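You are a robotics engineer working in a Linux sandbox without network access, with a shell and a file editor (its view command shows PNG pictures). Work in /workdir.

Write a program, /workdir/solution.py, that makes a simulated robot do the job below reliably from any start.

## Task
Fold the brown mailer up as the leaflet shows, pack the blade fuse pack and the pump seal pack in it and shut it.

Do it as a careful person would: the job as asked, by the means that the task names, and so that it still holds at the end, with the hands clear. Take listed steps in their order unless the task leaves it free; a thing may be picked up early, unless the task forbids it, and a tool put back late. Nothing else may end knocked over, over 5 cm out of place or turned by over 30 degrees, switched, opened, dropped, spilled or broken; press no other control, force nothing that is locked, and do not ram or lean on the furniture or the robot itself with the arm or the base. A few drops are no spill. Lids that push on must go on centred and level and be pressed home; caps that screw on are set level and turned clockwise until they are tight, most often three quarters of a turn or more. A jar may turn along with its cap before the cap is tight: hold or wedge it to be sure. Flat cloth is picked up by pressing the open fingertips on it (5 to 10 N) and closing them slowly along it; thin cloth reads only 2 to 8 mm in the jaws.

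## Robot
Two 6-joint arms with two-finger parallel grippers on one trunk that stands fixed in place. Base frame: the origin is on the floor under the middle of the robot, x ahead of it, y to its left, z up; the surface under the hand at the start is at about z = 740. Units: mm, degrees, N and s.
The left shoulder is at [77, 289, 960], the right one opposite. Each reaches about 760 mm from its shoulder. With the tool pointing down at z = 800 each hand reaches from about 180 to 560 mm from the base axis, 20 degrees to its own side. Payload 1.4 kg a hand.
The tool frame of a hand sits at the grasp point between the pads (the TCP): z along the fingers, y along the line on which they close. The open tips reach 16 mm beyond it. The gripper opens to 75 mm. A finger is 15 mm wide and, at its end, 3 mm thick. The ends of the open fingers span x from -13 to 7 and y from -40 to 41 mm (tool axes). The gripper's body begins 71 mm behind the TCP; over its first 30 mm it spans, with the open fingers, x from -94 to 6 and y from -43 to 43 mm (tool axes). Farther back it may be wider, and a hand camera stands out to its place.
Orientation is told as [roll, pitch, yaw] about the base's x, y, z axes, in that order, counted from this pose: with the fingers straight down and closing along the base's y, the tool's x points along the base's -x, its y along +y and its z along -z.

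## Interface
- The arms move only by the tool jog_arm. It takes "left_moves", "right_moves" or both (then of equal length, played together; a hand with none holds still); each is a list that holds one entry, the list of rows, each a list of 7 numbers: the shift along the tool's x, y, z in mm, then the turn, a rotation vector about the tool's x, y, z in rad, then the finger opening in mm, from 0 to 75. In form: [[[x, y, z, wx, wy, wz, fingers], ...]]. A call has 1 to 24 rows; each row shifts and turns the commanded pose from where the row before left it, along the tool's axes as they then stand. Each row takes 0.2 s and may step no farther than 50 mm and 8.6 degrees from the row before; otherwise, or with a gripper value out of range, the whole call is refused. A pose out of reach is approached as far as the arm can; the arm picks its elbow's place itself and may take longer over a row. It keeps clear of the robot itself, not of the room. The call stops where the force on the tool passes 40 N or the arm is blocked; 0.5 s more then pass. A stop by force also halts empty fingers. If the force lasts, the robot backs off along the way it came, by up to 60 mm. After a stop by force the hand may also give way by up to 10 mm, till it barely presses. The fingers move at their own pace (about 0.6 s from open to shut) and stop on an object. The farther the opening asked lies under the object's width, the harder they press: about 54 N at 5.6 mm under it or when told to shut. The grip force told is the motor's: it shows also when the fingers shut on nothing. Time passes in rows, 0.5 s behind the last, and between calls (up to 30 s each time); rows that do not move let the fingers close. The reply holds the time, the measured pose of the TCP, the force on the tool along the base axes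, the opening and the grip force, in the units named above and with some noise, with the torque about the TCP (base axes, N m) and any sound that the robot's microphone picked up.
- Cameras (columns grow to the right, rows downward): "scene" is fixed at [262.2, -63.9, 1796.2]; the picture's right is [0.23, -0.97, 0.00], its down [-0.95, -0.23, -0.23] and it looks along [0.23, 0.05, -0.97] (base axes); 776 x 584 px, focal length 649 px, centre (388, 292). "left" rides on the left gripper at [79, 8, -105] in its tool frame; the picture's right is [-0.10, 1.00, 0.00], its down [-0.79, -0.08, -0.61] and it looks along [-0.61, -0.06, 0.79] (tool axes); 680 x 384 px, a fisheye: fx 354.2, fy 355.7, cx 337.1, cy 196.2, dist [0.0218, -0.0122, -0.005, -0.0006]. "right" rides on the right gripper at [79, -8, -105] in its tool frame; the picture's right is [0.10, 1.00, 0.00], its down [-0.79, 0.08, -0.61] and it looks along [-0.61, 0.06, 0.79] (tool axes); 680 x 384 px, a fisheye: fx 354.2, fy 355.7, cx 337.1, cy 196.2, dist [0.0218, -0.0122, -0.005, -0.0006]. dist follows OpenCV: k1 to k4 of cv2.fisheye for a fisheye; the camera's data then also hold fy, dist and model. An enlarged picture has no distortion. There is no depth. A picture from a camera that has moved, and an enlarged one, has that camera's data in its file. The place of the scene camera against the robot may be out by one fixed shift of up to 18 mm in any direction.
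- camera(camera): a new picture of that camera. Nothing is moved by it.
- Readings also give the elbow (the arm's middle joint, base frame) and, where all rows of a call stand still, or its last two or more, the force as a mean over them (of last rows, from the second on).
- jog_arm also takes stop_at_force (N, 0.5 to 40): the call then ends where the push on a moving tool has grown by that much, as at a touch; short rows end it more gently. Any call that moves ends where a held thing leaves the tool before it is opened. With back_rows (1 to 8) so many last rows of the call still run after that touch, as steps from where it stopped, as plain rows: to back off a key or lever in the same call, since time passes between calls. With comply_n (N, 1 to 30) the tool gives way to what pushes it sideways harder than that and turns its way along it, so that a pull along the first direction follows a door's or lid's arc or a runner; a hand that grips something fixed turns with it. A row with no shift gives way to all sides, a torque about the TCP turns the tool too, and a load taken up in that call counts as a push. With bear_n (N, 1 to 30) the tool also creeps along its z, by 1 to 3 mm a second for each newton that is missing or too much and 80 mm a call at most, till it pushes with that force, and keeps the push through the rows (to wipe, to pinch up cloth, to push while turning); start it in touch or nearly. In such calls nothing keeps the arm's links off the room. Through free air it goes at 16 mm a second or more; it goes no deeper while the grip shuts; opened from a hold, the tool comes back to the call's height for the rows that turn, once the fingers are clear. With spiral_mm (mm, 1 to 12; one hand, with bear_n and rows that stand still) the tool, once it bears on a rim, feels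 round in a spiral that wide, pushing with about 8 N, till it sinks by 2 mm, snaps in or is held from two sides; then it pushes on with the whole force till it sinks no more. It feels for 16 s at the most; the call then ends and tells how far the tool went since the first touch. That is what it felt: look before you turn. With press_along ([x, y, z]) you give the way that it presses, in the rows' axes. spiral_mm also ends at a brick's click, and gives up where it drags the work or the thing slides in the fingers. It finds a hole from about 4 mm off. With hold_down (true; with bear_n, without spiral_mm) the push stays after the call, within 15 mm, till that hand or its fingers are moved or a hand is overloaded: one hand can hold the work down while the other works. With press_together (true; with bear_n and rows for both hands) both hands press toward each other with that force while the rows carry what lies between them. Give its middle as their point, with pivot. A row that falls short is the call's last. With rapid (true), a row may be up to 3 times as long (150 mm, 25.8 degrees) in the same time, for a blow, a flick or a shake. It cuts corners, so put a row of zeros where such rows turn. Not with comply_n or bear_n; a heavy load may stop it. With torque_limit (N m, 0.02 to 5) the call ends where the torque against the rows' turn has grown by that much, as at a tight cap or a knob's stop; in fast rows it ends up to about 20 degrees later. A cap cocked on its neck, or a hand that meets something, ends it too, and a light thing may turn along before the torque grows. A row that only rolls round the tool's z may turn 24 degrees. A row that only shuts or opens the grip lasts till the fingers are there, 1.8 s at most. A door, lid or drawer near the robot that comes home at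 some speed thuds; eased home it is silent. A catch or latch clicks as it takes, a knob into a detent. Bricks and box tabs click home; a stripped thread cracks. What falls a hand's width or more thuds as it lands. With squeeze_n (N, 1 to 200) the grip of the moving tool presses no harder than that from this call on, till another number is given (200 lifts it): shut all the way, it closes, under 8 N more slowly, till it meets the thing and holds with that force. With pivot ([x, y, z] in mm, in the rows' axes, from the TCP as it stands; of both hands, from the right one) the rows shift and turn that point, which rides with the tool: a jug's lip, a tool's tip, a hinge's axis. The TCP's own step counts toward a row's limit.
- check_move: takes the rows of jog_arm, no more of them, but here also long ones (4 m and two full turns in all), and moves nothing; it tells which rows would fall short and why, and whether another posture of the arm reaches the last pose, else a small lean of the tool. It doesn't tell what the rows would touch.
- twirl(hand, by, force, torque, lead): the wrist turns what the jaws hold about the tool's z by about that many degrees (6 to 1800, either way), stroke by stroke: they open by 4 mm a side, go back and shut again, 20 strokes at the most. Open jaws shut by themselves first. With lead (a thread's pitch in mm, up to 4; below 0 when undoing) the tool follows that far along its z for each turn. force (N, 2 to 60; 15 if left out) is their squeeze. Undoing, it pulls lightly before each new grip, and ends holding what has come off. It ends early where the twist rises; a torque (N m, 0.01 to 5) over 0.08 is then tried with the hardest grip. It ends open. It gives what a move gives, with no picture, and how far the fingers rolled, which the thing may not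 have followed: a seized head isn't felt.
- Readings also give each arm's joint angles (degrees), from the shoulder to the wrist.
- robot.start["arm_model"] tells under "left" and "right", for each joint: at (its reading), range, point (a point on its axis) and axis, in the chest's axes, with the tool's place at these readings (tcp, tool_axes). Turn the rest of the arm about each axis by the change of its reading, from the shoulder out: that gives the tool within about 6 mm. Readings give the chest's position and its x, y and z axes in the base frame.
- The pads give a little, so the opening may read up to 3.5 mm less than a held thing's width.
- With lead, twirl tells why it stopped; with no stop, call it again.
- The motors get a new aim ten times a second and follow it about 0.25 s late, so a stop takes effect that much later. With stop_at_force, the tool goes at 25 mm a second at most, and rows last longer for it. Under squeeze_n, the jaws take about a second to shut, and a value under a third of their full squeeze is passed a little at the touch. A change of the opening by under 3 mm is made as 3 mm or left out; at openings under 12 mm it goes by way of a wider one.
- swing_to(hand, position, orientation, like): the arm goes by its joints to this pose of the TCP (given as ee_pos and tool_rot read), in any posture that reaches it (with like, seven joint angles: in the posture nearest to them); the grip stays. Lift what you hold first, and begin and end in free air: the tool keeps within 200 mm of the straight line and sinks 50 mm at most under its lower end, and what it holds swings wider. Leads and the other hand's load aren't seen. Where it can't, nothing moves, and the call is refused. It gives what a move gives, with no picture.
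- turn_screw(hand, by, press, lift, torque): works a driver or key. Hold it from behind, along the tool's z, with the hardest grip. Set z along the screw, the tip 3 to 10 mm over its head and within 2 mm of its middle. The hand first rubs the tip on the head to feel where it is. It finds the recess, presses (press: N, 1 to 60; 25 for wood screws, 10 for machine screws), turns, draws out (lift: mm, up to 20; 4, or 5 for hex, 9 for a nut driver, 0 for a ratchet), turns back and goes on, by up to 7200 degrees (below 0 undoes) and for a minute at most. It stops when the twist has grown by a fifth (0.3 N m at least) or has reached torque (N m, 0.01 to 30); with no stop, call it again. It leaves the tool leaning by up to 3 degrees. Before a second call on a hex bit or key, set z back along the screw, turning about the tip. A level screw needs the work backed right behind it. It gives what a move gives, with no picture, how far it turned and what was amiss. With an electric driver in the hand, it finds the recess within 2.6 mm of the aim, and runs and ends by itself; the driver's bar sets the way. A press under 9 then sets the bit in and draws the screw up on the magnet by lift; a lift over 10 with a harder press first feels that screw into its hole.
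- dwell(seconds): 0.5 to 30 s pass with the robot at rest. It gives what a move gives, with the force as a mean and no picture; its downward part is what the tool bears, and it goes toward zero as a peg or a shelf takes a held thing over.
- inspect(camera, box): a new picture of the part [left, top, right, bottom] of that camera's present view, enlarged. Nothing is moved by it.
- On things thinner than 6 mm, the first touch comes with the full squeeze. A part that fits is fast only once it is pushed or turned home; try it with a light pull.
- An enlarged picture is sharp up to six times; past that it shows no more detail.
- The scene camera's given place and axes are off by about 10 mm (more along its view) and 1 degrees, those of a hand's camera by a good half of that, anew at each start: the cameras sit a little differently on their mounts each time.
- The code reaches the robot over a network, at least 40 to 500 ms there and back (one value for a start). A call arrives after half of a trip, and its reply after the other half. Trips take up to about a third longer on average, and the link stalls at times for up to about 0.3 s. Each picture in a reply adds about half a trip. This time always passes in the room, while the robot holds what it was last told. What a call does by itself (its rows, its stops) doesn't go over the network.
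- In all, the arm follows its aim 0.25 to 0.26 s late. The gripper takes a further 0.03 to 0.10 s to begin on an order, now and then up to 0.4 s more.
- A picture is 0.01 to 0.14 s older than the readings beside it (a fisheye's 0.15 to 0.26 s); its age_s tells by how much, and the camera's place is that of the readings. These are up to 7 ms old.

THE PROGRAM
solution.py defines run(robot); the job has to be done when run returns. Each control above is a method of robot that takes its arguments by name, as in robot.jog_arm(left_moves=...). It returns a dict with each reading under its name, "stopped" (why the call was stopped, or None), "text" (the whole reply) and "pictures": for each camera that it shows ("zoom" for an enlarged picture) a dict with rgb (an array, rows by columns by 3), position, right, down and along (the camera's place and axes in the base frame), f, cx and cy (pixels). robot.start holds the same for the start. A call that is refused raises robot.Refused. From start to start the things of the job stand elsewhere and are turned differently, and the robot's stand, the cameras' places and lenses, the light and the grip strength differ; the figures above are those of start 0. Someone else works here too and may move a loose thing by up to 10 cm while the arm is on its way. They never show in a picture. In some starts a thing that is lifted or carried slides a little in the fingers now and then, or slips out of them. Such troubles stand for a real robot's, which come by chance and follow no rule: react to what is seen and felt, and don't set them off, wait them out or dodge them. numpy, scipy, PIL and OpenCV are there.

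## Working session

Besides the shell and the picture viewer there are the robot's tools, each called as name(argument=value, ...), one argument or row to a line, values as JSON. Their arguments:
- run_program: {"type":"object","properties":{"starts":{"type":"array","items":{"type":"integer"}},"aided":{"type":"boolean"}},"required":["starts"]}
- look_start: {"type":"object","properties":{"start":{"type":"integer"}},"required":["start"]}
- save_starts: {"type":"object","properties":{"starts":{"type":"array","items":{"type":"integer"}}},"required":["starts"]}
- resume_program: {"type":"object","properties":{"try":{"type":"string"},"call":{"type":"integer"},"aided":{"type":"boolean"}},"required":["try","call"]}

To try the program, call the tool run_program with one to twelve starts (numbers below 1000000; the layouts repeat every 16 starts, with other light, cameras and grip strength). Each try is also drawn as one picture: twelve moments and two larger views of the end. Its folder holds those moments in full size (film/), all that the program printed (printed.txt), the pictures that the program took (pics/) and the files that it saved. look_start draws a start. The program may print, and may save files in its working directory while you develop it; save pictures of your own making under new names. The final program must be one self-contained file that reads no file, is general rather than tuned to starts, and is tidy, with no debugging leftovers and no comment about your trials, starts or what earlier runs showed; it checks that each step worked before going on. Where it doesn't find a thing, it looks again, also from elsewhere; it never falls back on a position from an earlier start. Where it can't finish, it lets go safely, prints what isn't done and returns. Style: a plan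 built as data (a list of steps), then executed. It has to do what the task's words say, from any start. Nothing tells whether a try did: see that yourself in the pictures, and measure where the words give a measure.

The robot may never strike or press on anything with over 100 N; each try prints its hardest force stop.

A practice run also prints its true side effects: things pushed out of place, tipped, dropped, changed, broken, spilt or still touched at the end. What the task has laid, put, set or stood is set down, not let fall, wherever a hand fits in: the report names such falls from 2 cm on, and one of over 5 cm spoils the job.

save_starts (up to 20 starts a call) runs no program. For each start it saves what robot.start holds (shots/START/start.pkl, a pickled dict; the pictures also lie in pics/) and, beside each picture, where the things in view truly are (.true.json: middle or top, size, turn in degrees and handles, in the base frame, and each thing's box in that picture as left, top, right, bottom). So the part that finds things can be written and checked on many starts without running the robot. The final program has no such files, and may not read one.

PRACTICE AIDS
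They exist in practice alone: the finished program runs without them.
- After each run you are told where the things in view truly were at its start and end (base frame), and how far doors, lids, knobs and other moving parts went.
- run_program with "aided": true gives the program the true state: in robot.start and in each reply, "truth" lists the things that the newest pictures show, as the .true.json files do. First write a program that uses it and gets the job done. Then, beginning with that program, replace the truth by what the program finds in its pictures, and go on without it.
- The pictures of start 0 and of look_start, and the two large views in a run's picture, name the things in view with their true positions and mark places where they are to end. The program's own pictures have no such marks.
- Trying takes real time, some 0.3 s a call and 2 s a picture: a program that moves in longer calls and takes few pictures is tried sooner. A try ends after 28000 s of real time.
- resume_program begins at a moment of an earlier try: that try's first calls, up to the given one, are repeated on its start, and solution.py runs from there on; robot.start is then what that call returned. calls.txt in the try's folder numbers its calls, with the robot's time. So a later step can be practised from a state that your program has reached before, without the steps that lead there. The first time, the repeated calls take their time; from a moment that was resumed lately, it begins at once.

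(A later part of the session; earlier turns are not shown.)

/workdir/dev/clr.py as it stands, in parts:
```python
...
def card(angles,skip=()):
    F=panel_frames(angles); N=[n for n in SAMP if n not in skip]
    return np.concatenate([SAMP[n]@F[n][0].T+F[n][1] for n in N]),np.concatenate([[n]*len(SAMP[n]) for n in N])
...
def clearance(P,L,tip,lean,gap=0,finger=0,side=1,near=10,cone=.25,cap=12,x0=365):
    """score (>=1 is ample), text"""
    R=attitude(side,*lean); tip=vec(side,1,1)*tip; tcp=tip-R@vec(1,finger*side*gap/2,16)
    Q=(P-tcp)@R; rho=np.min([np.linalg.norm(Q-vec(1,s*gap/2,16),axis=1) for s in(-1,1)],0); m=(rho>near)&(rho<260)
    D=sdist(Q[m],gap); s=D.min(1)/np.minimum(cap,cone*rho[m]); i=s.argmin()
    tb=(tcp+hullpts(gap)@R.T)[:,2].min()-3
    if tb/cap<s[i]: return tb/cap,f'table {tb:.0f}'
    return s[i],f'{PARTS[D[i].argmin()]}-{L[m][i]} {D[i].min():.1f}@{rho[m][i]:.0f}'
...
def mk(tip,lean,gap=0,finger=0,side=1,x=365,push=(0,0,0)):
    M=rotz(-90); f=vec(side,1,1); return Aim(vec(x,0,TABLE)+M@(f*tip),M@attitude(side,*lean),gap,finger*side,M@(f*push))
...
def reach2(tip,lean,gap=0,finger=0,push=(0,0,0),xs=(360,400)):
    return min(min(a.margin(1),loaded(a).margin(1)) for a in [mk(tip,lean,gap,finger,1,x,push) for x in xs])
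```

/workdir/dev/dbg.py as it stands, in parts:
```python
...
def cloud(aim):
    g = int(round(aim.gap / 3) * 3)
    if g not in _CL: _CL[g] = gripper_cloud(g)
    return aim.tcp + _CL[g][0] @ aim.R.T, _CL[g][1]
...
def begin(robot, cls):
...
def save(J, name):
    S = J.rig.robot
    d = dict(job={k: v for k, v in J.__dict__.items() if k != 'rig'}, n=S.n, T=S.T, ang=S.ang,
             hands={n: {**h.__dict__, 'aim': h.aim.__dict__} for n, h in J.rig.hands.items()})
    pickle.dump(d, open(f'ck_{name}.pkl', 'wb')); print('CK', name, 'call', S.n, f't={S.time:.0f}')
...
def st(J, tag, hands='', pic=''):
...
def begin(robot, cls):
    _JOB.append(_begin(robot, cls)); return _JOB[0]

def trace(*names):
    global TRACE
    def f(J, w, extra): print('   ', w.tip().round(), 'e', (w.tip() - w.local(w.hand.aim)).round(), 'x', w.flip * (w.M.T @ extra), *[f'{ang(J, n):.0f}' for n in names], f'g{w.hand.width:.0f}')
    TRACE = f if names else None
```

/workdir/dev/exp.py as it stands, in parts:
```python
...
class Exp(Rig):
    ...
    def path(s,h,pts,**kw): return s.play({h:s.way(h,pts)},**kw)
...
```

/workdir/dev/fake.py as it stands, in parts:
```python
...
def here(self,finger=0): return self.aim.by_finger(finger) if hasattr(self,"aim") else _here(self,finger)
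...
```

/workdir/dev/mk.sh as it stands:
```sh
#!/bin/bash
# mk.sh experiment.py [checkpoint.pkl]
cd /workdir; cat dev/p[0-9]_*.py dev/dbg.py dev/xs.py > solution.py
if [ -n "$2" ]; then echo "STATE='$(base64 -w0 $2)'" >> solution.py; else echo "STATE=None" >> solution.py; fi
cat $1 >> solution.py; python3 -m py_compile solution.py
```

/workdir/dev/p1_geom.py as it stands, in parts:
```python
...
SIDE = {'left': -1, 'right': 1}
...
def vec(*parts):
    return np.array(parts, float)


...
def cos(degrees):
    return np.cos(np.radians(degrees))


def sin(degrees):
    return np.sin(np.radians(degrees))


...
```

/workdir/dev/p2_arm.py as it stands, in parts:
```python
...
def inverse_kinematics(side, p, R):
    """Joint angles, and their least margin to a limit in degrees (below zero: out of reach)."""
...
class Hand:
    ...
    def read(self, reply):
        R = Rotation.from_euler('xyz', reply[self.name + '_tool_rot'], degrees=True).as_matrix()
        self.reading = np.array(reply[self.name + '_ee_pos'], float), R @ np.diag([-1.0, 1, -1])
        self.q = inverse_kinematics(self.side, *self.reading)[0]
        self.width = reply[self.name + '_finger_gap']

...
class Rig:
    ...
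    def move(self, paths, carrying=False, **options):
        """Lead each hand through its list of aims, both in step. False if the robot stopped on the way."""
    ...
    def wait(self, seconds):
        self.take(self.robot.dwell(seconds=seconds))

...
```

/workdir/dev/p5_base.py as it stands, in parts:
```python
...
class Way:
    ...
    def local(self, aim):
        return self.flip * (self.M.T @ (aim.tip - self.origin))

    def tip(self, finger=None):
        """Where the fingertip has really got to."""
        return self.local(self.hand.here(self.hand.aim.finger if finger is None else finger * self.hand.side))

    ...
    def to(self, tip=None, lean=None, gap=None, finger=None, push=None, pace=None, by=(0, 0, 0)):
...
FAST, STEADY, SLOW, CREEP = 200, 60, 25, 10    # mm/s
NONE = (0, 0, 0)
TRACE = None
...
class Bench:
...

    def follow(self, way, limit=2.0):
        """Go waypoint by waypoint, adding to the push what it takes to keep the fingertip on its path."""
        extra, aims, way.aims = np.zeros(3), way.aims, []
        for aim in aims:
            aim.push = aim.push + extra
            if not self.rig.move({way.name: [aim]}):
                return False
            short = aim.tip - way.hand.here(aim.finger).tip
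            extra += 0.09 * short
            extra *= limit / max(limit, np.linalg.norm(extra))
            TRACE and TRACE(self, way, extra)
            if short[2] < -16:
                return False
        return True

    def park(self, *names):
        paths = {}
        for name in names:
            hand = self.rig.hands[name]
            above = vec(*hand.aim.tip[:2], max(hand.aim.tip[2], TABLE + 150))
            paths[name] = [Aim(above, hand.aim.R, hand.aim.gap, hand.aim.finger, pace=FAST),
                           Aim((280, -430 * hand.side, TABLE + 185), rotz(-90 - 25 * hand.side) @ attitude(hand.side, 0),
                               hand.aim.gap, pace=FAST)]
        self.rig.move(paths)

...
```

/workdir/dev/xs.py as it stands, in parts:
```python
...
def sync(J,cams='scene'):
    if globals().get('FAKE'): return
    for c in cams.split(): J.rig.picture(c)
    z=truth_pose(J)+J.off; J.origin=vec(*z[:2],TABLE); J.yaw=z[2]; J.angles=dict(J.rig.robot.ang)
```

```bash
cd /workdir; for f in x2 x3 x5 x7 x10 x11 clr; do echo "#### $f"; cat dev/$f.py; done
```

```text
#### x2
import re
def probe(J,name,aims):
    h=J.rig.hands[name]; cur=h.command; rows=[]
    for a in aims: rows+=jog_rows(cur,(a.tcp,a.R),0.,1); cur=(a.tcp,a.R)
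    for r in rows: r[6]=float(aims[0].gap)
    return J.rig.robot._r.check_move(**{name+'_moves':[rows]})['text']
def run(robot):
    J=begin(robot,Bench); J.park('left'); out=[]; M=rotz(-90); rs=np.random.RandomState(0)
    J.rig.move({'right':[Aim((400,-150,900),M@attitude(1,30,10,0),0)]})
    for k in range(110):
        lean=(rs.choice([0,45,90]),rs.choice([0,15,30,50]),rs.choice([-15,0,15,30,45])); y=rs.choice([60,0,-80,-160]); z=rs.choice([745,790,850]); R=M@attitude(1,*lean)
        x0=330-(R@(WRIST-[1,0,16]))[0]; aims=[Aim((x0-9*i,y,z),R,0) for i in range(24)]
        if inverse_kinematics(1,aims[0].tcp,R)[1]<2: continue
        t=probe(J,'right',aims); out.append(('body',lean,[(a.tcp,a.R) for a in aims],t,None))
        if len(out)<3: print(t[:700])
    for j in range(6):
        L=Aim((380,20,790),M@attitude(-1,rs.choice([0,90]),rs.choice([0,25,45]),rs.choice([-15,0,15])),0); J.rig.move({'left':[Aim((380,150,880),L.R,0),L]})
        for k in range(14):
            lean=(rs.choice([0,90]),rs.choice([0,15,35]),rs.choice([-15,0,15])); R=M@attitude(1,*lean); x=rs.choice([320,380,430]); z=rs.choice([760,790,850,900])
            aims=[Aim((x,-170+10*i,z),R,0) for i in range(24)]
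            out.append(('arm',lean,[(a.tcp,a.R) for a in aims],probe(J,'right',aims),J.rig.hands['left'].reading))
        J.rig.move({'left':[Aim((380,150,880),L.R,0)]})
    print(out[-1][3][:500]); pickle.dump(out,open('probe.pkl','wb'))
#### x3
def stageA(J):
    H,W=J.way('left'),J.way('right'); out=vec(0,-1,0); hinge=vec(45,56.5,1.35)
    J.run(W.to((110,-100,120),(90,15,10),60,1,NONE,FAST))
    J.press(H,(45,102),(90,35,-12),24)
    p=J.hook(W,vec(45,-119.5,0),out,(90,0,8)); st(J,'hooked','right left','right'); c=vec(p[0],56.5,p[2]); r=56.5-p[1]
    J.run(W.arc(c,out,r,[0],0.7,3.5,10)); J.run(W.arc(c,out,r,(2,5,10,15,20,25,30,35,40),0.7,3.5,25)); st(J,'lift1','right')
    J.run(W.arc(c,out,r,(30,20,12),0.5,2,STEADY).to(by=(0,-14,0),push=NONE)); st(J,'rest','right')
    J.run(W.to((45,-128,5),pace=STEADY)); st(J,'low','right')
    J.run(W.to((45,-119,5),push=(0,2.5,0),pace=SLOW)); st(J,'engaged','right','right')
    lean=lambda a:(90,15,8)
    for a,rr in ((10,175),(25,173),(45,169),(65,166),(85,164),(100,163)):
        W.arc(hinge,out,rr,[a-np.degrees(12*cos(min(a,90))/rr)],1.2,2.5*cos(min(a,90)),80)
    J.run(W); st(J,'lift2','right left')
    J.run(W.arc(hinge,out,150,[100],1.2,1,SLOW)); J.rig.wait(8); st(J,'deep','right','right')
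    J.run(W.arc(hinge,out,150,[90,80,72],0.5,0,STEADY)); J.run(W.to(gap=0,push=NONE).to().to().to()); st(J,'pinched','right')
    crease=lambda a: hinge+113*vec(0,-cos(a),sin(a))
    def wall(a,b): return W.to(crease(a)+37*vec(0,-cos(b),sin(b)),(90,0,90-b),finger=0,pace=STEADY)
    J.run(wall(55,85)); st(J,'55','right'); J.run(H.to(H.tip(),push=-UP*2).to(by=(0,0,8),push=NONE,pace=SLOW).to((200,60,110),(90,35,0),pace=FAST))
    for a in (40,25,10,0): wall(a,90)
    J.run(W.to(push=(0,0,-2))); st(J,'down','right')
    wall(0,105); J.run(wall(0,115)); J.rig.wait(3); st(J,'115','right'); J.run(wall(0,80)); J.run(W.to(gap=40,push=NONE).to().to().to(by=UP*70,pace=STEADY)); st(J,'free','','right left scene')
def run(robot):
    J=begin(robot,Bench)
    if not STATE: setup(J)
    stageA(J); save(J,'A')
#### x5
def stageB(J,top=150,hold=20):
    H,W=J.way('left'),J.way('right'); back=vec(0,1,0); hinge=vec(100,56.5,1.35); b=J.angles.get('back',48)
    J.run(W.to(by=(60,-10,60),pace=FAST).to((210,0,150),(30,55,0),0,0),H.to((190,0,90),(90,43,0),64,0,NONE,FAST))
    J.press(H,(180,0),(90,43,0),24,gap=64)
    lean=lambda a:(max(0,(90-a)*.9),60,0)
    a=b-14; start=hinge+135*vec(0,cos(a),sin(a))
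    J.run(W.to(start+(100,0,20),lean(b)).to(start,pace=STEADY)); st(J,'behind','right left','right')
    off=vec(0,7,0)
    for a in np.arange(b-5,top+.1,(top-b+5)/10):
        W.arc(hinge+off+(0,0,3*(a>110)),back,135,[a],1.4*np.clip((a-b+10)/60,0,1),0,STEADY,lean)
        if abs(a-95)<6: J.run(W); st(J,'mid','right','right')
    J.run(W); st(J,'top','right left','right'); J.rig.wait(hold); st(J,'held','right')
    for a in (130,110,90,70): W.arc(hinge+off,back,135,[a],max(0,(a-90)/60),0,STEADY,lean)
    J.run(W.to(by=(100,10,20),pace=FAST)); st(J,'B free','','right')
def stageF(J,top=148,hold=20):
    W=J.way('right'); out=vec(0,-1,0); hinge=vec(-30,-56.5,1.35); f=J.angles.get('front',63); lean=(90,20,5)
    def at(a): return hinge+48*vec(0,-cos(a),sin(a))+1.35*vec(0,-sin(a),-cos(a))+out*15*max(0,cos(a+5))
    J.run(W.to((190,-60,150),(90,30,5),38,1,NONE,FAST).to(at(f-12)+(0,-6,70),lean).to(at(f-12)+(0,-6,0),pace=STEADY))
    for a in np.linspace(f,top,9):
        W.to(at(a),push=4*np.clip((a-f+10)/60,0,1)*vec(0,sin(a),cos(a)),pace=40)
        if abs(a-105)<5.5: J.run(W); st(J,'mid','right left','right')
    J.run(W); st(J,'top','right left','right'); J.rig.wait(hold); st(J,'held','right')
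    for a in (130,110,90,75): W.to(at(a),push=4*max(0,(a-85)/65)*vec(0,sin(a),cos(a)))
    J.run(W.to(by=(0,-6,60),pace=STEADY).to((150,-60,140),pace=FAST)); st(J,'F free','','right')
def run(robot):
    J=begin(robot,Bench); J.off=vec(-9.2,-3.7,-.6); sync(J)
    stageB(J); save(J,'B'); stageF(J); J.release(J.way('left')); st(J,'end','','left scene'); save(J,'F')
#### x7
EAR_LEANS={'back':((0,75,150),((60,52,-16),(-12,55,13),(-41,47,38))),'back2':((0,75,150),((-35,29,-17),(-58,36,4),(-62,33,30))),'front':((0,75,150),((105,33,18),(115,51,4),(70,51,-3)))}
def ear(J,name,wall,kind,top=153,hold=20):
    W=J.way(name); s=-1 if wall=='front' else 1; t=84; out=vec(1,0,0); r=36
    inward=vec(0,-s*sin(t),cos(t)); hinge=vec(95,56.5*s,1.35)+13*vec(0,s*cos(t),sin(t))
    lean=lambda a:[np.interp(a+10,EAR_LEANS[kind][0],c) for c in np.array(EAR_LEANS[kind][1]).T]
    start=hinge+r*out-inward*19
    J.run(W.to(start+((85,-5,65) if s>0 else (10,15,85)),lean(-10),0,0,NONE,FAST).to(start+((32,0,18) if s>0 else (5,-4,55))).to(start,pace=STEADY))
    for a in np.linspace(0,top,10): W.arc(hinge,out,r,[a-10],1.2*min(1,a/25),0.2,40,lean,inward)
    J.follow(W.to()); trace(); st(J,wall+' top',name,name); J.rig.wait(hold)
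    for a in (130,110,90,70): W.arc(hinge,out,r,[a-10],max(0,(a-90)/60),0,40,lean,inward)
    J.run(W.to(by=(25,0,15),pace=FAST).to(by=(45,0,55))); st(J,'free','',name+' scene')
def ears(J):
    for name in ('right','left'):
        H=J.way(OTHER[name]); J.run(H.to((200,0,90),(90,43,0),64,0,NONE,FAST),J.way(name).to((220,20,120),(-10,35,0),0,0,NONE,FAST)); J.press(H,(180,0),(90,43,0),24,gap=64)
        ear(J,name,'back','back2'); J.run(J.way(name).to((200,-20,120),(80,40,0))); ear(J,name,'front','front'); J.release(H)
    save(J,'E')
def upright(J,name):
    W=J.way(name); back=vec(0,1,0); hinge=vec(112,63,1.35); lean=lambda a:(max(0,(90-a)*.9),60,0)
    start=hinge+135*vec(0,cos(52),sin(52))
    J.run(W.to(start+(90,0,20),lean(55),0,0,NONE,FAST).to(start,pace=STEADY))
    W.arc(hinge,back,135,(65,78),0.2,0,STEADY,lean).arc(hinge,back,135,(88,93),0.5,0,STEADY,lean); trace('back','lid',f'{name} wing'); J.follow(W,0.8); st(J,'B up','',name)
    J.run(W.arc(hinge,back,135,[78],0,0,STEADY,lean).to(by=(90,0,20),pace=FAST))
    hinge=vec(60,-60,1.35); out=vec(0,-1,0); start=hinge+50*vec(0,-cos(60),sin(60))
    J.run(W.to((180,-60,150),(90,25,5)).to(start+(0,0,60)).to(start,pace=STEADY)); trace('front')
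    J.follow(W.arc(hinge,out,50,[75],0.4,0,STEADY).arc(hinge,out,50,(86,92),1.3,0,STEADY)); st(J,'F up','',name)
    J.run(W.arc(hinge,out,50,[70],0,0,STEADY).to(by=(0,0,60),pace=FAST).to((200,-30,130)))
def side(J,name):
    W=J.way(name); out=vec(1,0,0); N=[f'{name} {k}' for k in('outer','top','inner','front ear','back ear')]
    J.run(W.to((235,-6,90),(0,8,0),50,-1,NONE,FAST))
    edge=vec(229.7,-6,0)
    p=J.hook(W,edge,out,(0,8,0),50,-1); c=vec(98.3,p[1],p[2]); r=p[0]-98.3
    for a in (0,1,2.5,6): J.run(W.arc(c,out,r,[a],0.04*a,3,15))
    st(J,'first',name); J.run(W.arc(c,out,r,[3],0,3).to(by=(9,0,0),push=NONE)); print([round(ang(J,n),1) for n in N[:3]])
    p=J.hook(W,edge,out,(0,15,0),50,-1,height=10); c=vec(98.3,p[1],p[2]); r=p[0]-98.3; st(J,'hooked',name,name)
    for a in (0,1.5): J.run(W.arc(c,out,r,[a],0.04*a,3.5,15))
    J.run(W.arc(c,out,r,[3],0.1,3.5,15,lambda a:(0,42,0)))
    for a,d in((12,0),(24,3),(36,8),(48,13),(58,16)): W.arc(c,out,r-d,[a],0.85*min(1,a/22),3.5*(1-a/60),30)
    J.run(W); st(J,'58',name,name)
    J.run(W.arc(c,out,r-14,(45,33,22),0.2,0,STEADY).to(by=(36,0,-5),push=NONE)); st(J,'rest',name,name+' scene')
    if ang(J,N[0])<3 and not globals().get('FAKE'): return
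    save(J,'R'); roll(J,name)
def roll(J,name):
    W=J.way(name); out=vec(1,0,0); N=[f'{name} {k}' for k in('outer','top','inner','front ear','back ear')]; v=-19; f=20
    J.run(W.to((250,v,25),(0,48,f),0,0,NONE,FAST).to((235,v,14),pace=STEADY).to((208,v,14)))
    base=vec(98.3,v,1.35)
    J.run(W.arc(base,out,110,[20],0.2,0,STEADY).arc(base,out,110,(35,50),0.5,0,STEADY).to(gap=75,finger=1).to().to())
    trace(*N); J.follow(W.arc(base,out,110,(62,76,88),0.8,0,STEADY)); st(J,'up',name,name+' scene')
    for th,o,gap in((15,41,75),(33,34,75),(52,26,75),(72,18,75),(90,12,75),(105,8,64),(120,4,54),(137,2,43),(155,0,31),(170,0,21)):
        push=2.2*vec(-cos(th),0,-sin(th)); push[0]=min(push[0],-.5); c=95-5*np.clip((th-70)/30,0,1)
        W.to((c-46*sin(th),v,64+46*cos(th)),(0,o,f),gap,1,push,40)
        if th in(90,120):
            if not J.follow(W): st(J,'blocked',name,name); return
            st(J,f'{th}',name,name+' scene')
    if not J.follow(W): st(J,'blocked',name,name); return
    st(J,'down',name,name)
    W.to(finger=0); J.run(W.to((95,v,19),gap=0,push=NONE).to().to().to().to(),squeeze_n=25); st(J,'pinched',name,name+' scene')
    J.run(W.to(gap=36).to().to().to(by=UP*80,pace=STEADY),squeeze_n=200); st(J,'free','',name+' scene')
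def run(robot):
    J=begin(robot,Bench); sync(J); side(J,'right'); save(J,'S')
#### x10
def side(J,name):
    W=J.way(name); out=vec(1,0,0)
    J.run(W.to((235,-6,90),(0,8,0),50,-1,NONE,FAST))
    edge=vec(229.7,-6,0)
    p=J.hook(W,edge,out,(0,8,0),50,-1); c=vec(98.3,p[1],p[2]); r=p[0]-98.3
    for a in (0,1,2.5,6): J.run(W.arc(c,out,r,[a],0.04*a,3,15))
    st(J,'first',name); J.run(W.arc(c,out,r,[3],0,3).to(by=(9,0,0),push=NONE))
    p=J.hook(W,edge,out,(0,15,0),50,-1,height=10); c=vec(98.3,p[1],p[2]); r=p[0]-98.3
    for a in (0,1.5): J.run(W.arc(c,out,r,[a],0.04*a,3.5,15))
    J.run(W.arc(c,out,r,[3],0.1,3.5,15,lambda a:(0,42,0)))
    for a,d in((12,0),(24,3),(36,8),(48,13),(58,16)): W.arc(c,out,r-d,[a],0.85*min(1,a/22),3.5*(1-a/60),30)
    J.run(W); st(J,'58',name,name)
    J.run(W.arc(c,out,r-14,(45,33,22),0.2,0,STEADY).to(by=(36,0,-5),push=NONE)); st(J,'rest',name,name+' scene')
    if ang(J,name+' outer')<3 and not globals().get('FAKE'): raise Failed('hook')
    v=-19; f=20
    J.run(W.to((250,v,25),(0,48,f),0,0,NONE,FAST).to((235,v,14),pace=STEADY).to((208,v,14)))
    base=vec(98.3,v,1.35)
    J.run(W.arc(base,out,110,[20],0.2,0,STEADY).arc(base,out,110,(35,50),0.5,0,STEADY).to(gap=75,finger=1).to().to())
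    J.follow(W.arc(base,out,110,(62,76,88),0.8,0,STEADY)); st(J,'up',name,name)
    def roll(rows,held=True):
        for th,o,r in rows:
            push=2.2*vec(-cos(th),0,-sin(th)); push[0]=min(push[0],-.5); c=95-5*np.clip((th-70)/30,0,1)
            tip=vec(c-r*sin(th),v,64+r*cos(th)); gap=min(75,(100-tip[0])*cos(o)+(66-tip[2])*sin(max(0,-o))+max(0,(130-th)/4)) if th>100 else 75
            W.to(tip,(0,o,f),gap,1,push if held else (0,0,-2),40)
    roll(((15,41,46),(33,34,46),(52,26,47),(72,18,49),(90,12,49),(105,8,49),(120,4,48),(135,2,47)))
    if not J.follow(W): raise Failed('roll')
    st(J,'135',name,name); save(J,'D'+name); J.run(W.to(W.tip(),push=(0,0,-2)))
    H=J.way(OTHER[name]); J.run(H.to(H.tip(),push=-UP*2).to(by=(3,0,8),push=NONE,pace=SLOW).to(by=(35,-8,65),pace=FAST).to((200,-10,130))); st(J,'alone',name,name)
    roll(((145,-10,46),(153,-18,45),(160,-22,44)),False); J.run(W)
    st(J,'low',name,name); J.rig.heard=''
    J.run(W.to(finger=-1).to(gap=24,pace=SLOW).to().to().to().to().to(),squeeze_n=30); st(J,'leaned pinch',name,name)
    J.run(W.to(gap=32).to((95,v,22),(0,0,f),20,0,NONE,STEADY).to(gap=0).to().to().to().to(),squeeze_n=20); st(J,'pinched',name,name)
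    J.origin=J.origin+W.M@(W.flip*vec(W.tip()[0]-95.2,0,0)); W=J.way(name)
    J.run(W.to(gap=24).to().to().to(by=UP*80,pace=STEADY),squeeze_n=200)
    J.run(W.to((94.5,-5,85),(80,12,8),50,0,pace=FAST)); J.run(W.to(by=UP*-19,pace=SLOW))
    J.run(W.to(W.tip()-UP*2,push=(0,0,-26))); st(J,'press',name,name)
    J.release(W); st(J,'free',name,name+' scene')
def pack(J,name,thing,u):
    T=J.rig.robot.T[thing]; hand=J.rig.hands[name]; W=J.way(name); f=25
    c=vec(*T['centre'][:2],TABLE)+vec(*J.off[:2],0); print({k:T[k] for k in T if k in('size','yaw','centre')})
    opts=[Aim(c,rotz(T['yaw']+k)@attitude(hand.side,0,0,f),75) for k in (90,-90)]
    g=max(opts,key=lambda a:a.margin(hand.side)); print([round(a.margin(hand.side)) for a in opts])
    at=lambda h,gap,pace:Aim(g.tip+UP*h,g.R,gap,pace=pace)
    J.park(name); J.rig.move({name:[at(90,75,FAST)]*3}); J.rig.picture(name)
    J.rig.move({name:[at(20,75,STEADY),at(3,75,SLOW)]}); J.rig.move({name:[at(3,0,SLOW)]*6},squeeze_n=12); st(J,'grip',name,name)
    if not J.rig.move({name:[at(20,0,STEADY),at(100,0,FAST)]},carrying=True):
        J.rig.move({name:[at(100,75,FAST)]},squeeze_n=200); J.rig.picture(name); return pack(J,name,thing,u)
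    J.run(W.to((190,-20,100),(0,0,f),pace=FAST).to((u,0,95)).to((u,6,40),pace=STEADY),carrying=True); st(J,'over',name,name)
    J.run(W.to((u,8,6),pace=SLOW),carrying=True); st(J,'down',name,name)
    J.run(W.to(gap=hand.width+12).to().to().to().to(by=(0,-15,40),pace=STEADY).to(by=(0,-10,60),pace=FAST),squeeze_n=200); st(J,'left',name,name); J.park(name)
def run(robot):
    J=begin(robot,Bench); J.run(J.way('right').to((220,-10,130),pace=FAST)); J.release(J.way('left'),110); J.run(J.way('left').to((230,-6,120),(0,8,0),50,pace=FAST))
    J.press(J.way('right'),(25,8),(90,35,9),24,gap=32,height=100); sync(J); side(J,'left'); J.park('left','right'); sync(J); save(J,'W')
    pack(J,'left','blade fuse pack',36); pack(J,'right','pump seal pack',36); sync(J); save(J,'P')
#### x11
def hold(J,name,goal=None):
    H=J.way(name); spot=vec(52,-56.5,47)
    J.run(H.to((170,-70,130),(90,50,0),40,0,NONE,FAST).to(spot+(8,0,40)).to(spot,pace=STEADY).to().to())
    J.run(H.to(gap=0).to().to().to().to(),squeeze_n=35)
    if goal is not None:
        J.origin,J.yaw=goal; H=J.way(name); J.run(H.to(spot,(90,50,0),pace=STEADY).to().to())
    J.run(H.to(H.tip(),push=-UP*7)); st(J,'hold',name,name)
def unhold(J,name):
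    H=J.way(name); J.run(H.to(H.tip(),push=NONE).to(gap=36).to().to().to(by=(8,0,40),pace=STEADY).to((170,-70,130),pace=FAST),squeeze_n=200)
def wing(J,name,top=160,hold=20):
    W=J.way(name); hinge=vec(86.8,56.5,116); out=vec(1,0,0); fw=vec(0,-1,0)
    lean=lambda a:[np.interp(a+6,(0,80,160),c) for c in np.array(((70,62,8),(70,65,10),(105,50,48))).T]
    J.run(W.to((200,40,150),lean(-6),0,0,NONE,FAST).to((175,86,135)).to((122,86,116),pace=STEADY))
    for a in np.linspace(0,top,10): W.arc(hinge,out,37,[a-6],2.4*min(1,a/25),0.2,40,lean,fw)
    trace(f'{name} wing','lid','back'); J.follow(W.to()); trace(); st(J,'wing top',name,name); J.rig.wait(hold)
    for a in (135,110,85): W.arc(hinge,out,37,[a-6],max(0,(a-90)/40),0,40,lean,fw)
    J.run(W.to(by=(30,-10,10),pace=FAST).to((190,-20,150))); st(J,'free','',name+' scene')
def tuck(J,name,top=82,hold=20):
    W=J.way(name); u=22; c=vec(u,56,174)
    J.run(W.to((130,20,270),(90,35,0,0),70,0,NONE,FAST).to((u,50,250),(90,30,0,0)).to(c+(0,0,14),pace=STEADY).to().to())
    J.run(W.to(gap=0).to().to().to().to(),squeeze_n=8); st(J,'gripped',name,name)
    for t in np.linspace(0,top,8)[1:]:
        c=vec(u,56+20*min(1,t/50),173); W.to(c+14*vec(0,-sin(t),cos(t)),(90,30,0,t),pace=40)
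    J.run(W); st(J,'rolled',name,name)
    J.run(W.to(finger=-1).to(gap=30).to().to(),squeeze_n=200); st(J,'opened',name,name)
    at=lambda t:c+36*vec(0,-sin(t),cos(t))+1.4*vec(0,cos(t),sin(t))
    J.run(W.to(at(78),(90,30,0,70),pace=SLOW)); st(J,'slid',name,name)
    trace('tuck','lid')
    for t in (92,105,118): W.to(at(t),push=(0,0,-4.2))
    J.follow(W); trace(); J.rig.wait(hold); st(J,'pushed',name,name)
    J.run(W.to(at(90),push=(0,0,-1)).to(at(62),(90,30,0,55),push=NONE).to(by=(0,-55,38),pace=STEADY).to(by=(40,0,30),pace=FAST)); st(J,'free',name,name+' scene')
def run(robot):
    J=begin(robot,Bench); sync(J); hold(J,'right',(vec(365,0,TABLE),-90)); sync(J); wing(J,'left'); unhold(J,'right'); sync(J); hold(J,'left'); sync(J); wing(J,'right'); sync(J); save(J,'G'); tuck(J,'right'); sync(J); save(J,'T')
#### clr
"""offline: clearance between gripper and the mailer's panels, attitude search"""
import sys,numpy as np
G={}
for f in ('p1_geom','p2_arm','p3_mailer','p4_vision','p5_base'): exec(open(f'/workdir/dev/{f}.py').read(),globals())
np.set_printoptions(precision=1,suppress=True,linewidth=200)
def _samples():
    S={}
    for n,(_,_,_,o) in PANELS.items():
        o=np.float32(o); P=[]
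        for a,b in zip(o,np.roll(o,-1,0)):
            k=int(np.linalg.norm(b-a)/3.5)+1; P+=[a+(b-a)*t/k for t in range(k)]
        lo,hi=o.min(0),o.max(0); st=7 if n not in('floor','lid','tuck') else 10
        P+=[(x,y) for x in np.arange(lo[0]+4,hi[0],st) for y in np.arange(lo[1]+4,hi[1],st) if cv2.pointPolygonTest(o,(float(x),float(y)),False)>0]
        S[n]=np.c_[np.array(P),np.full(len(P),CARD/2)]
    return S
SAMP=_samples()
def card(angles,skip=()):
    F=panel_frames(angles); N=[n for n in SAMP if n not in skip]
    return np.concatenate([SAMP[n]@F[n][0].T+F[n][1] for n in N]),np.concatenate([[n]*len(SAMP[n]) for n in N])
def sbox(P,lo,hi):
    d=np.maximum(lo-P,P-hi); return np.linalg.norm(np.maximum(d,0),axis=1)+np.minimum(d.max(1),0)
def seg(P,a,b,r):
    t=np.clip((P-a)@(b-a)/((b-a)@(b-a)),0,1); return np.linalg.norm(P-a-t[:,None]*(b-a),axis=1)-r
PARTS=['finger','body','wrist','cam','stalk']
def sdist(P,gap):
    x,y,z=P.T; t=np.interp(-z,[-16,0,15,28,42,56],[2,5,9,16,26,26]); x0=np.interp(-z,[-16,25,40,50],[-5,-43,-62,-94]); a=np.abs(y)-gap/2
    d=np.c_[np.maximum(z-16,-56-z),np.maximum(x-6.5,(x0-x)*.72),np.maximum(-a,(a-t)*.92)]
    f=np.linalg.norm(np.maximum(d,0),axis=1)+np.minimum(d.max(1),0)
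    return np.c_[f,sbox(P,vec(-94,-43,-100),vec(6,43,-56)),seg(P,vec(-44,0,-110),vec(-44,0,-175),32),sbox(P,vec(77,-14,-127),vec(97,14,-98)),sbox(P,vec(-15,-5,-127),vec(77,5,-117))]-CARD/2
def hullpts(gap):
    h=gap/2
    return np.array([(x,s*y,z) for s in(-1,1) for x,y,z in((6.5,h+26,-42),(6.5,h+26,-56),(-62,h+26,-42),(-94,h+26,-50),(6,43,-56),(-94,43,-56),(-94,43,-100),(97,14,-98),(97,14,-127),(77,14,-98),(-44,32,-170),(-76,0,-170),(-12,0,-170))],float)
def clearance(P,L,tip,lean,gap=0,finger=0,side=1,near=10,cone=.25,cap=12,x0=365):
    """score (>=1 is ample), text"""
    R=attitude(side,*lean); tip=vec(side,1,1)*tip; tcp=tip-R@vec(1,finger*side*gap/2,16)
    Q=(P-tcp)@R; rho=np.min([np.linalg.norm(Q-vec(1,s*gap/2,16),axis=1) for s in(-1,1)],0); m=(rho>near)&(rho<260)
    D=sdist(Q[m],gap); s=D.min(1)/np.minimum(cap,cone*rho[m]); i=s.argmin()
    tb=(tcp+hullpts(gap)@R.T)[:,2].min()-3
    if tb/cap<s[i]: return tb/cap,f'table {tb:.0f}'
    return s[i],f'{PARTS[D[i].argmin()]}-{L[m][i]} {D[i].min():.1f}@{rho[m][i]:.0f}'
def reach(tip,lean,gap=0,finger=0,push=(0,0,0),xs=(365,395),side=1):
    M=rotz(-90); out=99
    for x in xs:
        a=Aim(vec(x,0,TABLE)+M@(vec(side,1,1)*tip),M@attitude(side,*lean),gap,finger*side); out=min(out,a.margin(side))
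    return out
def search(way,gap=0,finger=0,rolls=range(-60,151,15),outs=range(-20,76,7),fwds=range(-35,65,8),turn=40,**k):
    """way: [(tip, angles)]; best attitude path"""
    A=[(r,o,f) for r in rolls for o in outs for f in fwds]; RR=np.array([attitude(1,*a) for a in A]); S=[]
    for tip,ang in way:
        P,L=card(ang); keep=(P[:,0]>-20)&(P[:,2]>3); P,L=P[keep],L[keep]; s=[]
        for a in A:
            m=reach(tip,a,gap,finger); s.append(min(m/8,clearance(P,L,tip,a,gap,finger,**k)[0],1.2) if m>2 else -9)
        S.append(np.array(s))
    T=np.degrees(np.arccos(np.clip((np.einsum('aij,bij->ab',RR,RR)-1)/2,-1,1)))
    cost=lambda s:np.exp(-3*np.maximum(s,-3))
    C=cost(S[0]); back=[]
    for s in S[1:]:
        X=C[None]+(T/turn)**2*.3; back.append(X.argmin(1)); C=X.min(1)+cost(s)
    i=C.argmin(); path=[i]
    for b in back[::-1]: i=b[i]; path.append(i)
    for (tip,ang),i in zip(way,path[::-1]):
        P,L=card(ang); keep=P[:,2]>3; c=clearance(P[keep],L[keep],tip,A[i],gap,finger,**k); print(np.array(tip),A[i],f'{c[0]:.2f}',c[1],f'ik{reach(tip,A[i],gap,finger):.0f}')
def show(tip,ang,lean,gap=0,finger=0,tag='',**k):
    P,L=card(ang); keep=P[:,2]>3; c=clearance(P[keep],L[keep],np.array(tip,float),lean,gap,finger,**k); print(tag,np.array(tip,float),np.array(lean,float),f'{c[0]:.2f}',c[1],f'ik{reach(np.array(tip,float),lean,gap,finger):.0f}')
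def refine(way,keys,leans,gap=0,finger=0,iters=400,ik=10,seed=0,**k):
    """way: [(t, tip, angles)], attitudes linear between keys"""
    C=[]
    for t,tip,ang in way:
        P,L=card(ang); keep=(P[:,2]>3)&(np.linalg.norm(P-tip,axis=1)<230); C.append((P[keep],L[keep]))
    at=lambda z,t:[np.interp(t,keys,c) for c in z.T]
    def cost(z):
        s=[min(reach(tip,at(z,t),gap,finger)/ik,clearance(P,L,tip,at(z,t),gap,finger,**k)[0]) for (t,tip,_),(P,L) in zip(way,C)]
        return np.exp(-4*np.maximum(s,-5)).sum()+2e-5*(np.diff(z,axis=0)**2).sum()
    rs=np.random.RandomState(seed); z=np.array(leans,float); c=cost(z)
    for i in range(iters):
        y=np.round(z+rs.randn(*z.shape)*(rs.rand(*z.shape)<.35)*vec(10,4,4)*(1.2-i/iters)); d=cost(y)
        if d<c: z,c=y,d
    print(keys,z.astype(int).tolist(),round(c,3))
    for t,tip,ang in way: show(tip,ang,at(z,t),gap,finger,tag=t,**k)
exec(open('/workdir/dev/dbg.py').read().split('def check_aims')[0].split("def gripper_cloud")[1].join(['def gripper_cloud','']),globals())
from scipy.spatial import cKDTree
def mk(tip,lean,gap=0,finger=0,side=1,x=365,push=(0,0,0)):
    M=rotz(-90); f=vec(side,1,1); return Aim(vec(x,0,TABLE)+M@(f*tip),M@attitude(side,*lean),gap,finger*side,M@(f*push))
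def loaded(a,side=1):
    q=inverse_kinematics(side,a.tcp,a.R)[0]; p,R=forward_kinematics(side,q+levers(side,q,a.point)@a.push/STIFFNESS)[:2]; return Aim(p+R@vec(1,0,16),R,a.gap)
def reach2(tip,lean,gap=0,finger=0,push=(0,0,0),xs=(360,400)):
    return min(min(a.margin(1),loaded(a).margin(1)) for a in [mk(tip,lean,gap,finger,1,x,push) for x in xs])
```

```bash
cd /workdir
cat > /tmp/c1.py <<'E'
exec(open('/workdir/dev/clr.py').read())
base={'front':90,'back':90,'lid':3}
for n in SIDE: base.update({n+' front ear':90,n+' back ear':90,n+' outer':90,n+' top':90,n+' inner':90})
for b in (45,55):
  for a in (0,30,60,90,105):
    ang={**base,'right wing':a,'left wing':a}; tip=vec(86.8+38*cos(a),56.5-38*sin(a),131); lean=(90-a,b*cos(a),b*sin(a))
    P,L=card(ang,skip=('right wing',)); c=clearance(P,L,tip,lean,3,0); m=mk(tip,lean)
    A,_=cloud(m); print(b,a,np.round(lean),c[1],'ik',round(reach2(tip,lean)), inverse_kinematics(1,m.tcp,m.R)[0],'max y',A[:,1].max().round())
for o in (55,62,70):
  for a,g in ((45,75),(70,75),(90,75),(120,60),(150,26),(162,15)):
    ang={**base,'right wing':a,'left wing':a}; tip=vec(86.8+38*cos(a)+2*sin(a),56.5-38*sin(a)+2*cos(a),122); lean=(90,o,0)
    P,L=card(ang); c=clearance(P,L,tip,lean,g,1); print(o,a,c[1],'ik',round(reach2(tip,lean,g,1)))
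E
python3 /tmp/c1.py
```

```text
45 0 [90. 45.  0.] finger-lid 28.6@47 ik 34 [ 12.2  22.9 104.   41.1  46.3 -73. ] max y -104.0
45 30 [60. 39. 22.] finger-lid 27.1@45 ik 41 [ 18.1   6.5 128.6   8.2  61.9 -32.3] max y -84.0
45 60 [30. 23. 39.] finger-lid 27.8@54 ik 19 [ 30.8   0.6 136.9  -2.5  90.6   0.6] max y -60.0
45 90 [ 0.  0. 45.] body-tuck 22.1@105 ik 13 [ 43.3   6.9 128.    9.  119.   33.6] max y -44.0
45 105 [-15. -12.  43.] body-tuck 13.5@109 ik 13 [ 47.   14.2 117.4  23.4 128.6  53.1] max y -15.0
55 0 [90. 55.  0.] finger-lid 30.0@47 ik 24 [  8.2  23.9 107.4  37.2  35.8 -75.9] max y -121.0
55 30 [60. 48. 27.] finger-lid 29.4@48 ik 36 [ 14.7   4.7 138.   -7.8  54.4 -30.1] max y -102.0
55 60 [30. 28. 48.] finger-lid 28.4@46 ik 18 [ 30.9  -2.  147.9 -20.9  90.7   0.5] max y -71.0
55 90 [ 0.  0. 55.] finger-lid 28.3@46 ik 12 [ 46.8   5.2 137.3  -6.8 126.7  31.4] max y -44.0
55 105 [-15. -14.  53.] body-tuck 28.1@110 ik 13 [ 51.1  13.4 124.2  12.3 138.5  52.3] max y -8.0
55 45 finger-right wing 0.9@25 ik 24
55 70 finger-right wing 0.6@18 ik 24
55 90 finger-right wing 0.3@17 ik 25
55 120 finger-right wing -0.7@11 ik 26
55 150 finger-right wing -1.7@11 ik 27
55 162 finger-right wing -1.9@11 ik 27
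62 45 finger-right wing 1.7@18 ik 17
62 70 finger-right wing 1.1@11 ik 17
62 90 finger-right wing 0.6@11 ik 18
62 120 finger-right wing -0.1@11 ik 19
62 150 finger-right wing -0.5@11 ik 20
62 162 finger-right wing -1.2@12 ik 20
70 45 finger-right wing 1.7@12 ik 8
70 70 finger-right wing 1.6@11 ik 9
70 90 finger-right wing 1.4@11 ik 9
70 120 finger-right wing 1.0@11 ik 11
70 150 finger-right wing -0.6@18 ik 12
70 162 finger-right wing -1.2@12 ik 12
```

```bash
cd /workdir; python3 - <<'E'
import re
s=open('dev/p5_base.py').read()
old=s[s.index("    def follow(self, way"):s.index("    def park(")]
new='''    def follow(self, *ways, limit=2.0):
        """Go waypoint by waypoint, adding to the push what it takes to keep each fingertip on its path."""
        extra, paths = np.zeros((len(ways), 3)), [way.aims for way in ways]
        for way in ways:
            way.aims = []
        for aims in zip(*paths):
            for aim, more in zip(aims, extra):
                aim.push = aim.push + more
            if not self.rig.move({way.name: [aim] for way, aim in zip(ways, aims)}):
                return False
            short = np.array([aim.tip - way.hand.here(aim.finger).tip for way, aim in zip(ways, aims)])
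            extra += 0.09 * short
            extra *= limit / np.maximum(limit, np.linalg.norm(extra, axis=1, keepdims=True))
            TRACE and TRACE(self, ways, extra)
            if short[:, 2].min() < -16:
                return False
        return True

'''
open('dev/p5_base.py','w').write(s.replace(old,new))
s=open('dev/dbg.py').read()
old=s[s.index("    def f(J, w, extra)"):s.index("    TRACE = f if")]
new='''    def f(J, ws, ex): print('   ', *[f"{w.tip().round()} e{(w.tip() - w.local(w.hand.aim)).round()} x{w.flip * (w.M.T @ e)} g{w.hand.width:.0f}".replace('. ', ' ').replace('.]', ']').replace('  ', ' ') for w, e in zip(ws, ex)], '|', *[f'{ang(J, n):.0f}' for n in names])
'''
open('dev/dbg.py','w').write(s.replace(old,new))
E
cat > dev/x12.py <<'E'
def wings1(J,top=97):
    B=[J.way(n) for n in SIDE]; lean=lambda a:(90-a,45*cos(a),45*sin(a)); v0=56.5-68*sin(ang(J,'lid')+ang(J,'back')-90)
    at=lambda a:vec(86.8+38*cos(a),v0-38*sin(a),131)
    J.run(*[W.to((215,30,200),lean(0),44,0,NONE,FAST).to(at(0)+(45,0,45)).to(at(0),pace=STEADY).to().to() for W in B]); st(J,'around','left right','right')
    J.run(*[W.to(gap=0).to().to().to().to() for W in B],squeeze_n=40); st(J,'gripped','left right')
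    for a in np.linspace(0,top,8)[1:]:
        for W in B: W.to(at(a),lean(a),push=(0,0,-1),pace=STEADY)
    J.run(*B); st(J,'rolled','left right','right left'); J.rig.wait(3)
    J.run(*[W.to(at(65),lean(65),push=NONE).to(gap=40).to().to().to(at(65)+(22,-45,50)).to((190,-20,175),(75,50,10),pace=FAST) for W in B],squeeze_n=200); st(J,'free','','right left scene')
def wings2(J,top=160,hold=20):
    B=[J.way(n) for n in SIDE]; lean=(90,62,0); v0=56.5-60*sin(ang(J,'lid')+ang(J,'back')-90)
    at=lambda a:vec(86.8+38*cos(a)+1.4*sin(a),v0-38*sin(a)+1.4*cos(a),122)
    J.run(*[W.to((185,v0-30,140),lean,75,1,NONE,FAST).to(at(50)+(28,0,3),pace=STEADY) for W in B]); st(J,'before','left right','right')
    for a,f,g in ((55,.5,75),(70,1.8,75),(85,2.6,68),(100,2.8,56),(115,2.8,46),(130,2.2,36),(142,1.5,28)):
        for W in B: W.to(at(a),gap=g,push=(-f,0,0),pace=40)
    trace('left wing','right wing','lid'); J.follow(*B); trace(); st(J,'pushed','left right','right')
    g=38*sin(top)+2.7
    J.run(*[W.to(finger=-1).to((W.tip(-1)[0]-3,v0+1.4,122),gap=g,push=(-.7,0,0),pace=SLOW).to().to() for W in B],squeeze_n=15); st(J,'shut','left right','right left'); J.rig.wait(hold)
    J.run(*[W.to(by=(0,6,0),gap=44,push=NONE).to(by=(22,0,5),gap=62,pace=STEADY).to(by=(70,0,25)).to((220,40,190),pace=FAST) for W in B],squeeze_n=200); st(J,'free','','right left scene')
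def run(robot):
    J=begin(robot,Bench); sync(J); wings1(J); sync(J); save(J,'G1'); wings2(J); sync(J); save(J,'G')
E
dev/mk.sh dev/x12.py runs/048_start14/ck_P.pkl; python3 dev/fake.py 14 | grep -E '!!|Error|Trace'; ls runs | tail -3
```

```text
048_start14
049_start14
050_start14
```

resume_program(
  try="048_start14",
  call=388,
  aided=true,
)

```text
start 14: the program ran to its end; ended at 878 s after 34 calls; force stops 0; side effects: none; picture: runs/051_start14/film.png
truly, at the start (base frame, mm): brown mailer middle [311.0, -129.0, 741.0], turned -95.0 degrees; blade fuse pack middle [353.0, 301.0, 749.0], turned 80.0 degrees; brown mailer inside top [315.0, -129.0, 743.0], turned -95.0 degrees; pump seal pack middle [346.0, -446.0, 749.0], turned -57.0 degrees; brown mailer right wall top middle [297.0, -293.0, 741.0], turned to 0.0 degrees (shut 90.0, open 0.0); brown mailer right outer wall middle [300.0, -258.0, 741.0], turned to -0.0 degrees (shut 90.0, open 0.0); brown mailer right inner wall middle [295.0, -327.0, 741.0], turned to 0.0 degrees (shut 90.0, open 0.0); brown mailer right front ear middle [215.0, -241.0, 741.0], turned to -0.0 degrees (shut 90.0, open 0.0); brown mailer right back ear middle [387.0, -255.0, 741.0], turned to 0.0 degrees (shut 90.0, open 0.0); brown mailer front wall middle [224.0, -121.0, 741.0], turned to 0.0 degrees (shut 90.0, open 0.0); brown mailer back wall middle [399.0, -136.0, 741.0], turned to -0.0 degrees (shut 90.0, open 0.0); brown mailer right lid wing middle [476.0, -253.0, 741.0], turned to 0.0 degrees (shut 90.0, open 0.0); brown mailer lid middle [485.0, -143.0, 741.0], turned to -0.0 degrees (shut 90.0, open 0.0); brown mailer left front ear middle [235.0, -2.0, 741.0], turned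 to -0.0 degrees (shut 90.0, open 0.0); brown mailer left outer wall middle [322.0, 1.0, 741.0], turned to -0.0 degrees (shut 90.0, open 0.0); brown mailer left back ear middle [407.0, -16.0, 741.0], turned to 0.0 degrees (shut 90.0, open 0.0)
truly, at the end (base frame, mm): brown mailer middle [331.0, -15.0, 741.0], turned -96.0 degrees; blade fuse pack middle [333.0, 32.0, 752.0], turned -1.0 degrees; brown mailer inside top [335.0, -16.0, 743.0], turned -96.0 degrees; pump seal pack middle [320.0, -55.0, 752.0], turned -6.0 degrees; brown mailer left lid wing middle [370.0, 84.0, 856.0], turned to 47.7 degrees (shut 90.0, open 0.0); brown mailer right lid wing middle [350.0, -120.0, 856.0], turned to 48.2 degrees (shut 90.0, open 0.0); brown mailer left wall top middle [340.0, 79.0, 804.0], turned to 93.7 degrees (shut 90.0, open 0.0); brown mailer right wall top middle [321.0, -110.0, 805.0], turned to 89.8 degrees (shut 90.0, open 0.0); brown mailer left outer wall middle [340.0, 83.0, 773.0], turned to 89.6 degrees (shut 90.0, open 0.0); brown mailer right outer wall middle [321.0, -113.0, 773.0], turned to 89.6 degrees (shut 90.0, open 0.0); brown mailer left inner wall middle [340.0, 76.0, 773.0], turned to 85.6 degrees (shut 90.0, open 0.0); brown mailer tuck flap middle [364.0, -19.0, 941.0], turned to -0.3 degrees (shut 90.0, open 0.0); brown mailer lid middle [377.0, -20.0, 859.0], turned to 7.7 degrees (shut 90.0, open 0.0); brown mailer back wall middle [386.0, -21.0, 773.0], turned to 91.2 degrees (shut 90.0, open 0.0); brown mailer front wall middle [274.0, -10.0, 773.0], turned to 89.8 degrees (shut 90.0, open 0.0); spares parcel leaflet middle [831.0, 34.0, 873.0], turned -88.0 degrees
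truly, parts that move: brown mailer right wall top turns from 90 (shut) to 0 (open) degrees: 0 at the start, 0 to 89.9 on the way, 89.8 at the end; brown mailer right outer wall turns from 90 (shut) to 0 (open) degrees: -0 at the start, -0 to 89.6 on the way, 89.6 at the end; brown mailer right inner wall turns from 90 (shut) to 0 (open) degrees: 0 at the start, 0 to 89.5 on the way, 89.5 at the end; brown mailer right front ear turns from 90 (shut) to 0 (open) degrees: -0 at the start, -0 to 89.5 on the way, 89.5 at the end; brown mailer right back ear turns from 90 (shut) to 0 (open) degrees: 0 at the start, 0 to 0 on the way, 0 at the end; brown mailer front wall turns from 90 (shut) to 0 (open) degrees: 0 at the start, 0 to 89.8 on the way, 89.8 at the end; brown mailer back wall turns from 90 (shut) to 0 (open) degrees: -0 at the start, -0 to 91.2 on the way, 91.2 at the end; brown mailer right lid wing turns from 90 (shut) to 0 (open) degrees: 0 at the start, -0.6 to 87.8 on the way, 48.2 at the end
#392 around | F=90 B=90 lid=7 eBL=90 oL=90 tL=94 iL=86 oR=90 tR=90 | M 397 -22 -97 | l[123.5  49.7 132. ] e[-1.3  1.4  1. ] f[0.1 0.2 0.1] g44 r[127.6  45.7 118.7] e[  2.8  -2.6 -12.3] f[ 0.7 -0.6  2.1] g44
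#393 gripped | lid=1 | M 389 -20 -98 | l[124.   49.9 131.4] e[-0.8  1.5  0.4] f[ 0.2 -0.   0.3] g2 r[127.3  48.2 122.5] e[ 2.5 -0.1 -8.5] f[ 0.5 -0.7  1.8] g2
  >>#394 stopped in row 15 (left hand): the arm was blocked (arm near the other arm); the commanded pose is now the measured one
#396 rolled | lid=9 eFL=90 wL=86 eFR=90 wR=88 iR=90 | M 383 -19 -96 tilt9 | l[ 92.3  14.8 131. ] e[0. 0. 0.] f[-0.5  1.9 -2.1] g2 r[ 89.5  14.  121.7] e[0. 0. 0.] f[-0.8  1.9 -2.5] g2
#401 free | lid=6 wL=48 wR=48 | M 385 -23 -97 |
CK G1 call 402 t=835
#404 before |  | M 385 -23 -97 | l[140.5  20.4 122. ] e[ 0.2 -2.  -3. ] f[-0.1  2.7  1.3] g75 r[140.3  19.6 123.7] e[-0.  -2.8 -1.3] f[0.3 2.7 2.6] g75
    [110 19 120] e[ 0 -1 -2] x[-0  0.1 0.2] g75 [108 19 123] e[-2 -1 1] x[ 0.2 0.1 -0.1] g75 | 58 60 8
    [ 99 14 120] e[-2 -1 -2] x[0.2 0.2 0.3] g75 [ 98 14 124] e[-3 -1 2] x[ 0.4 0.2 -0.2] g75 | 54 52 9
    [ 91 13 122] e[-0 0 -0] x[0.2 0.2 0.3] g68 [ 90 11 123] e[-2 -2 1] x[ 0.6 0.3 -0.3] g68 | 48 48 9
    [ 77 11 124] e[-5 -2 2] x[0.7 0.4 0.2] g56 [ 76 10 125] e[-5 -3 3] x[ 1  0.6 -0.6] g56 | 48 48 8
    [ 66 13 124] e[-6 -2 2] x[ 1.2 0.6 -0 ] g46 [ 68 14 124] e[-4 -2 2] x[ 1.4 0.7 -0.7] g46 | 48 48 8
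    [ 60 18 123] e[-4 -2 1] x[ 1.6 0.8 -0.1] g36 [ 62 20 122] e[-2 -1 0] x[ 1.5 0.8 -0.7] g36 | 48 48 8
    [ 58 27 122] e[0 0 0] x[ 1.6 0.8 -0.1] g28 [ 59 23 121] e[ 1 -3 -1] x[ 1.4 1.1 -0.7] g28 | 48 48 8
#412 pushed | lid=8 | M 344 -17 -97 | l[ 57.8  26.5 122.5] e[0.1 0.4 0.5] f[-0.8  1.9 -0.3] g28 r[ 58.8  23.3 121.1] e[ 1.1 -2.8 -0.9] f[-1.4  2.3 -0.2] g28
#415 shut |  | M 344 -17 -97 | l[ 47.8  52.1 124.1] e[-5.8  0.1  2.1] f[0.3 1.  0.5] g16 r[ 51.5  49.7 121.2] e[-3.3 -2.3 -0.8] f[0.2 1.  1.3] g16
  >>#417 left hand out of reach, approached as far as the arm can: row 14 (row 14: joint 4, 6 at its end (1 is at the shoulder); short by 5.0 mm and 0.0 degrees)
#421 free |  | M 331 -15 -96 |
CK G call 422 t=876
```

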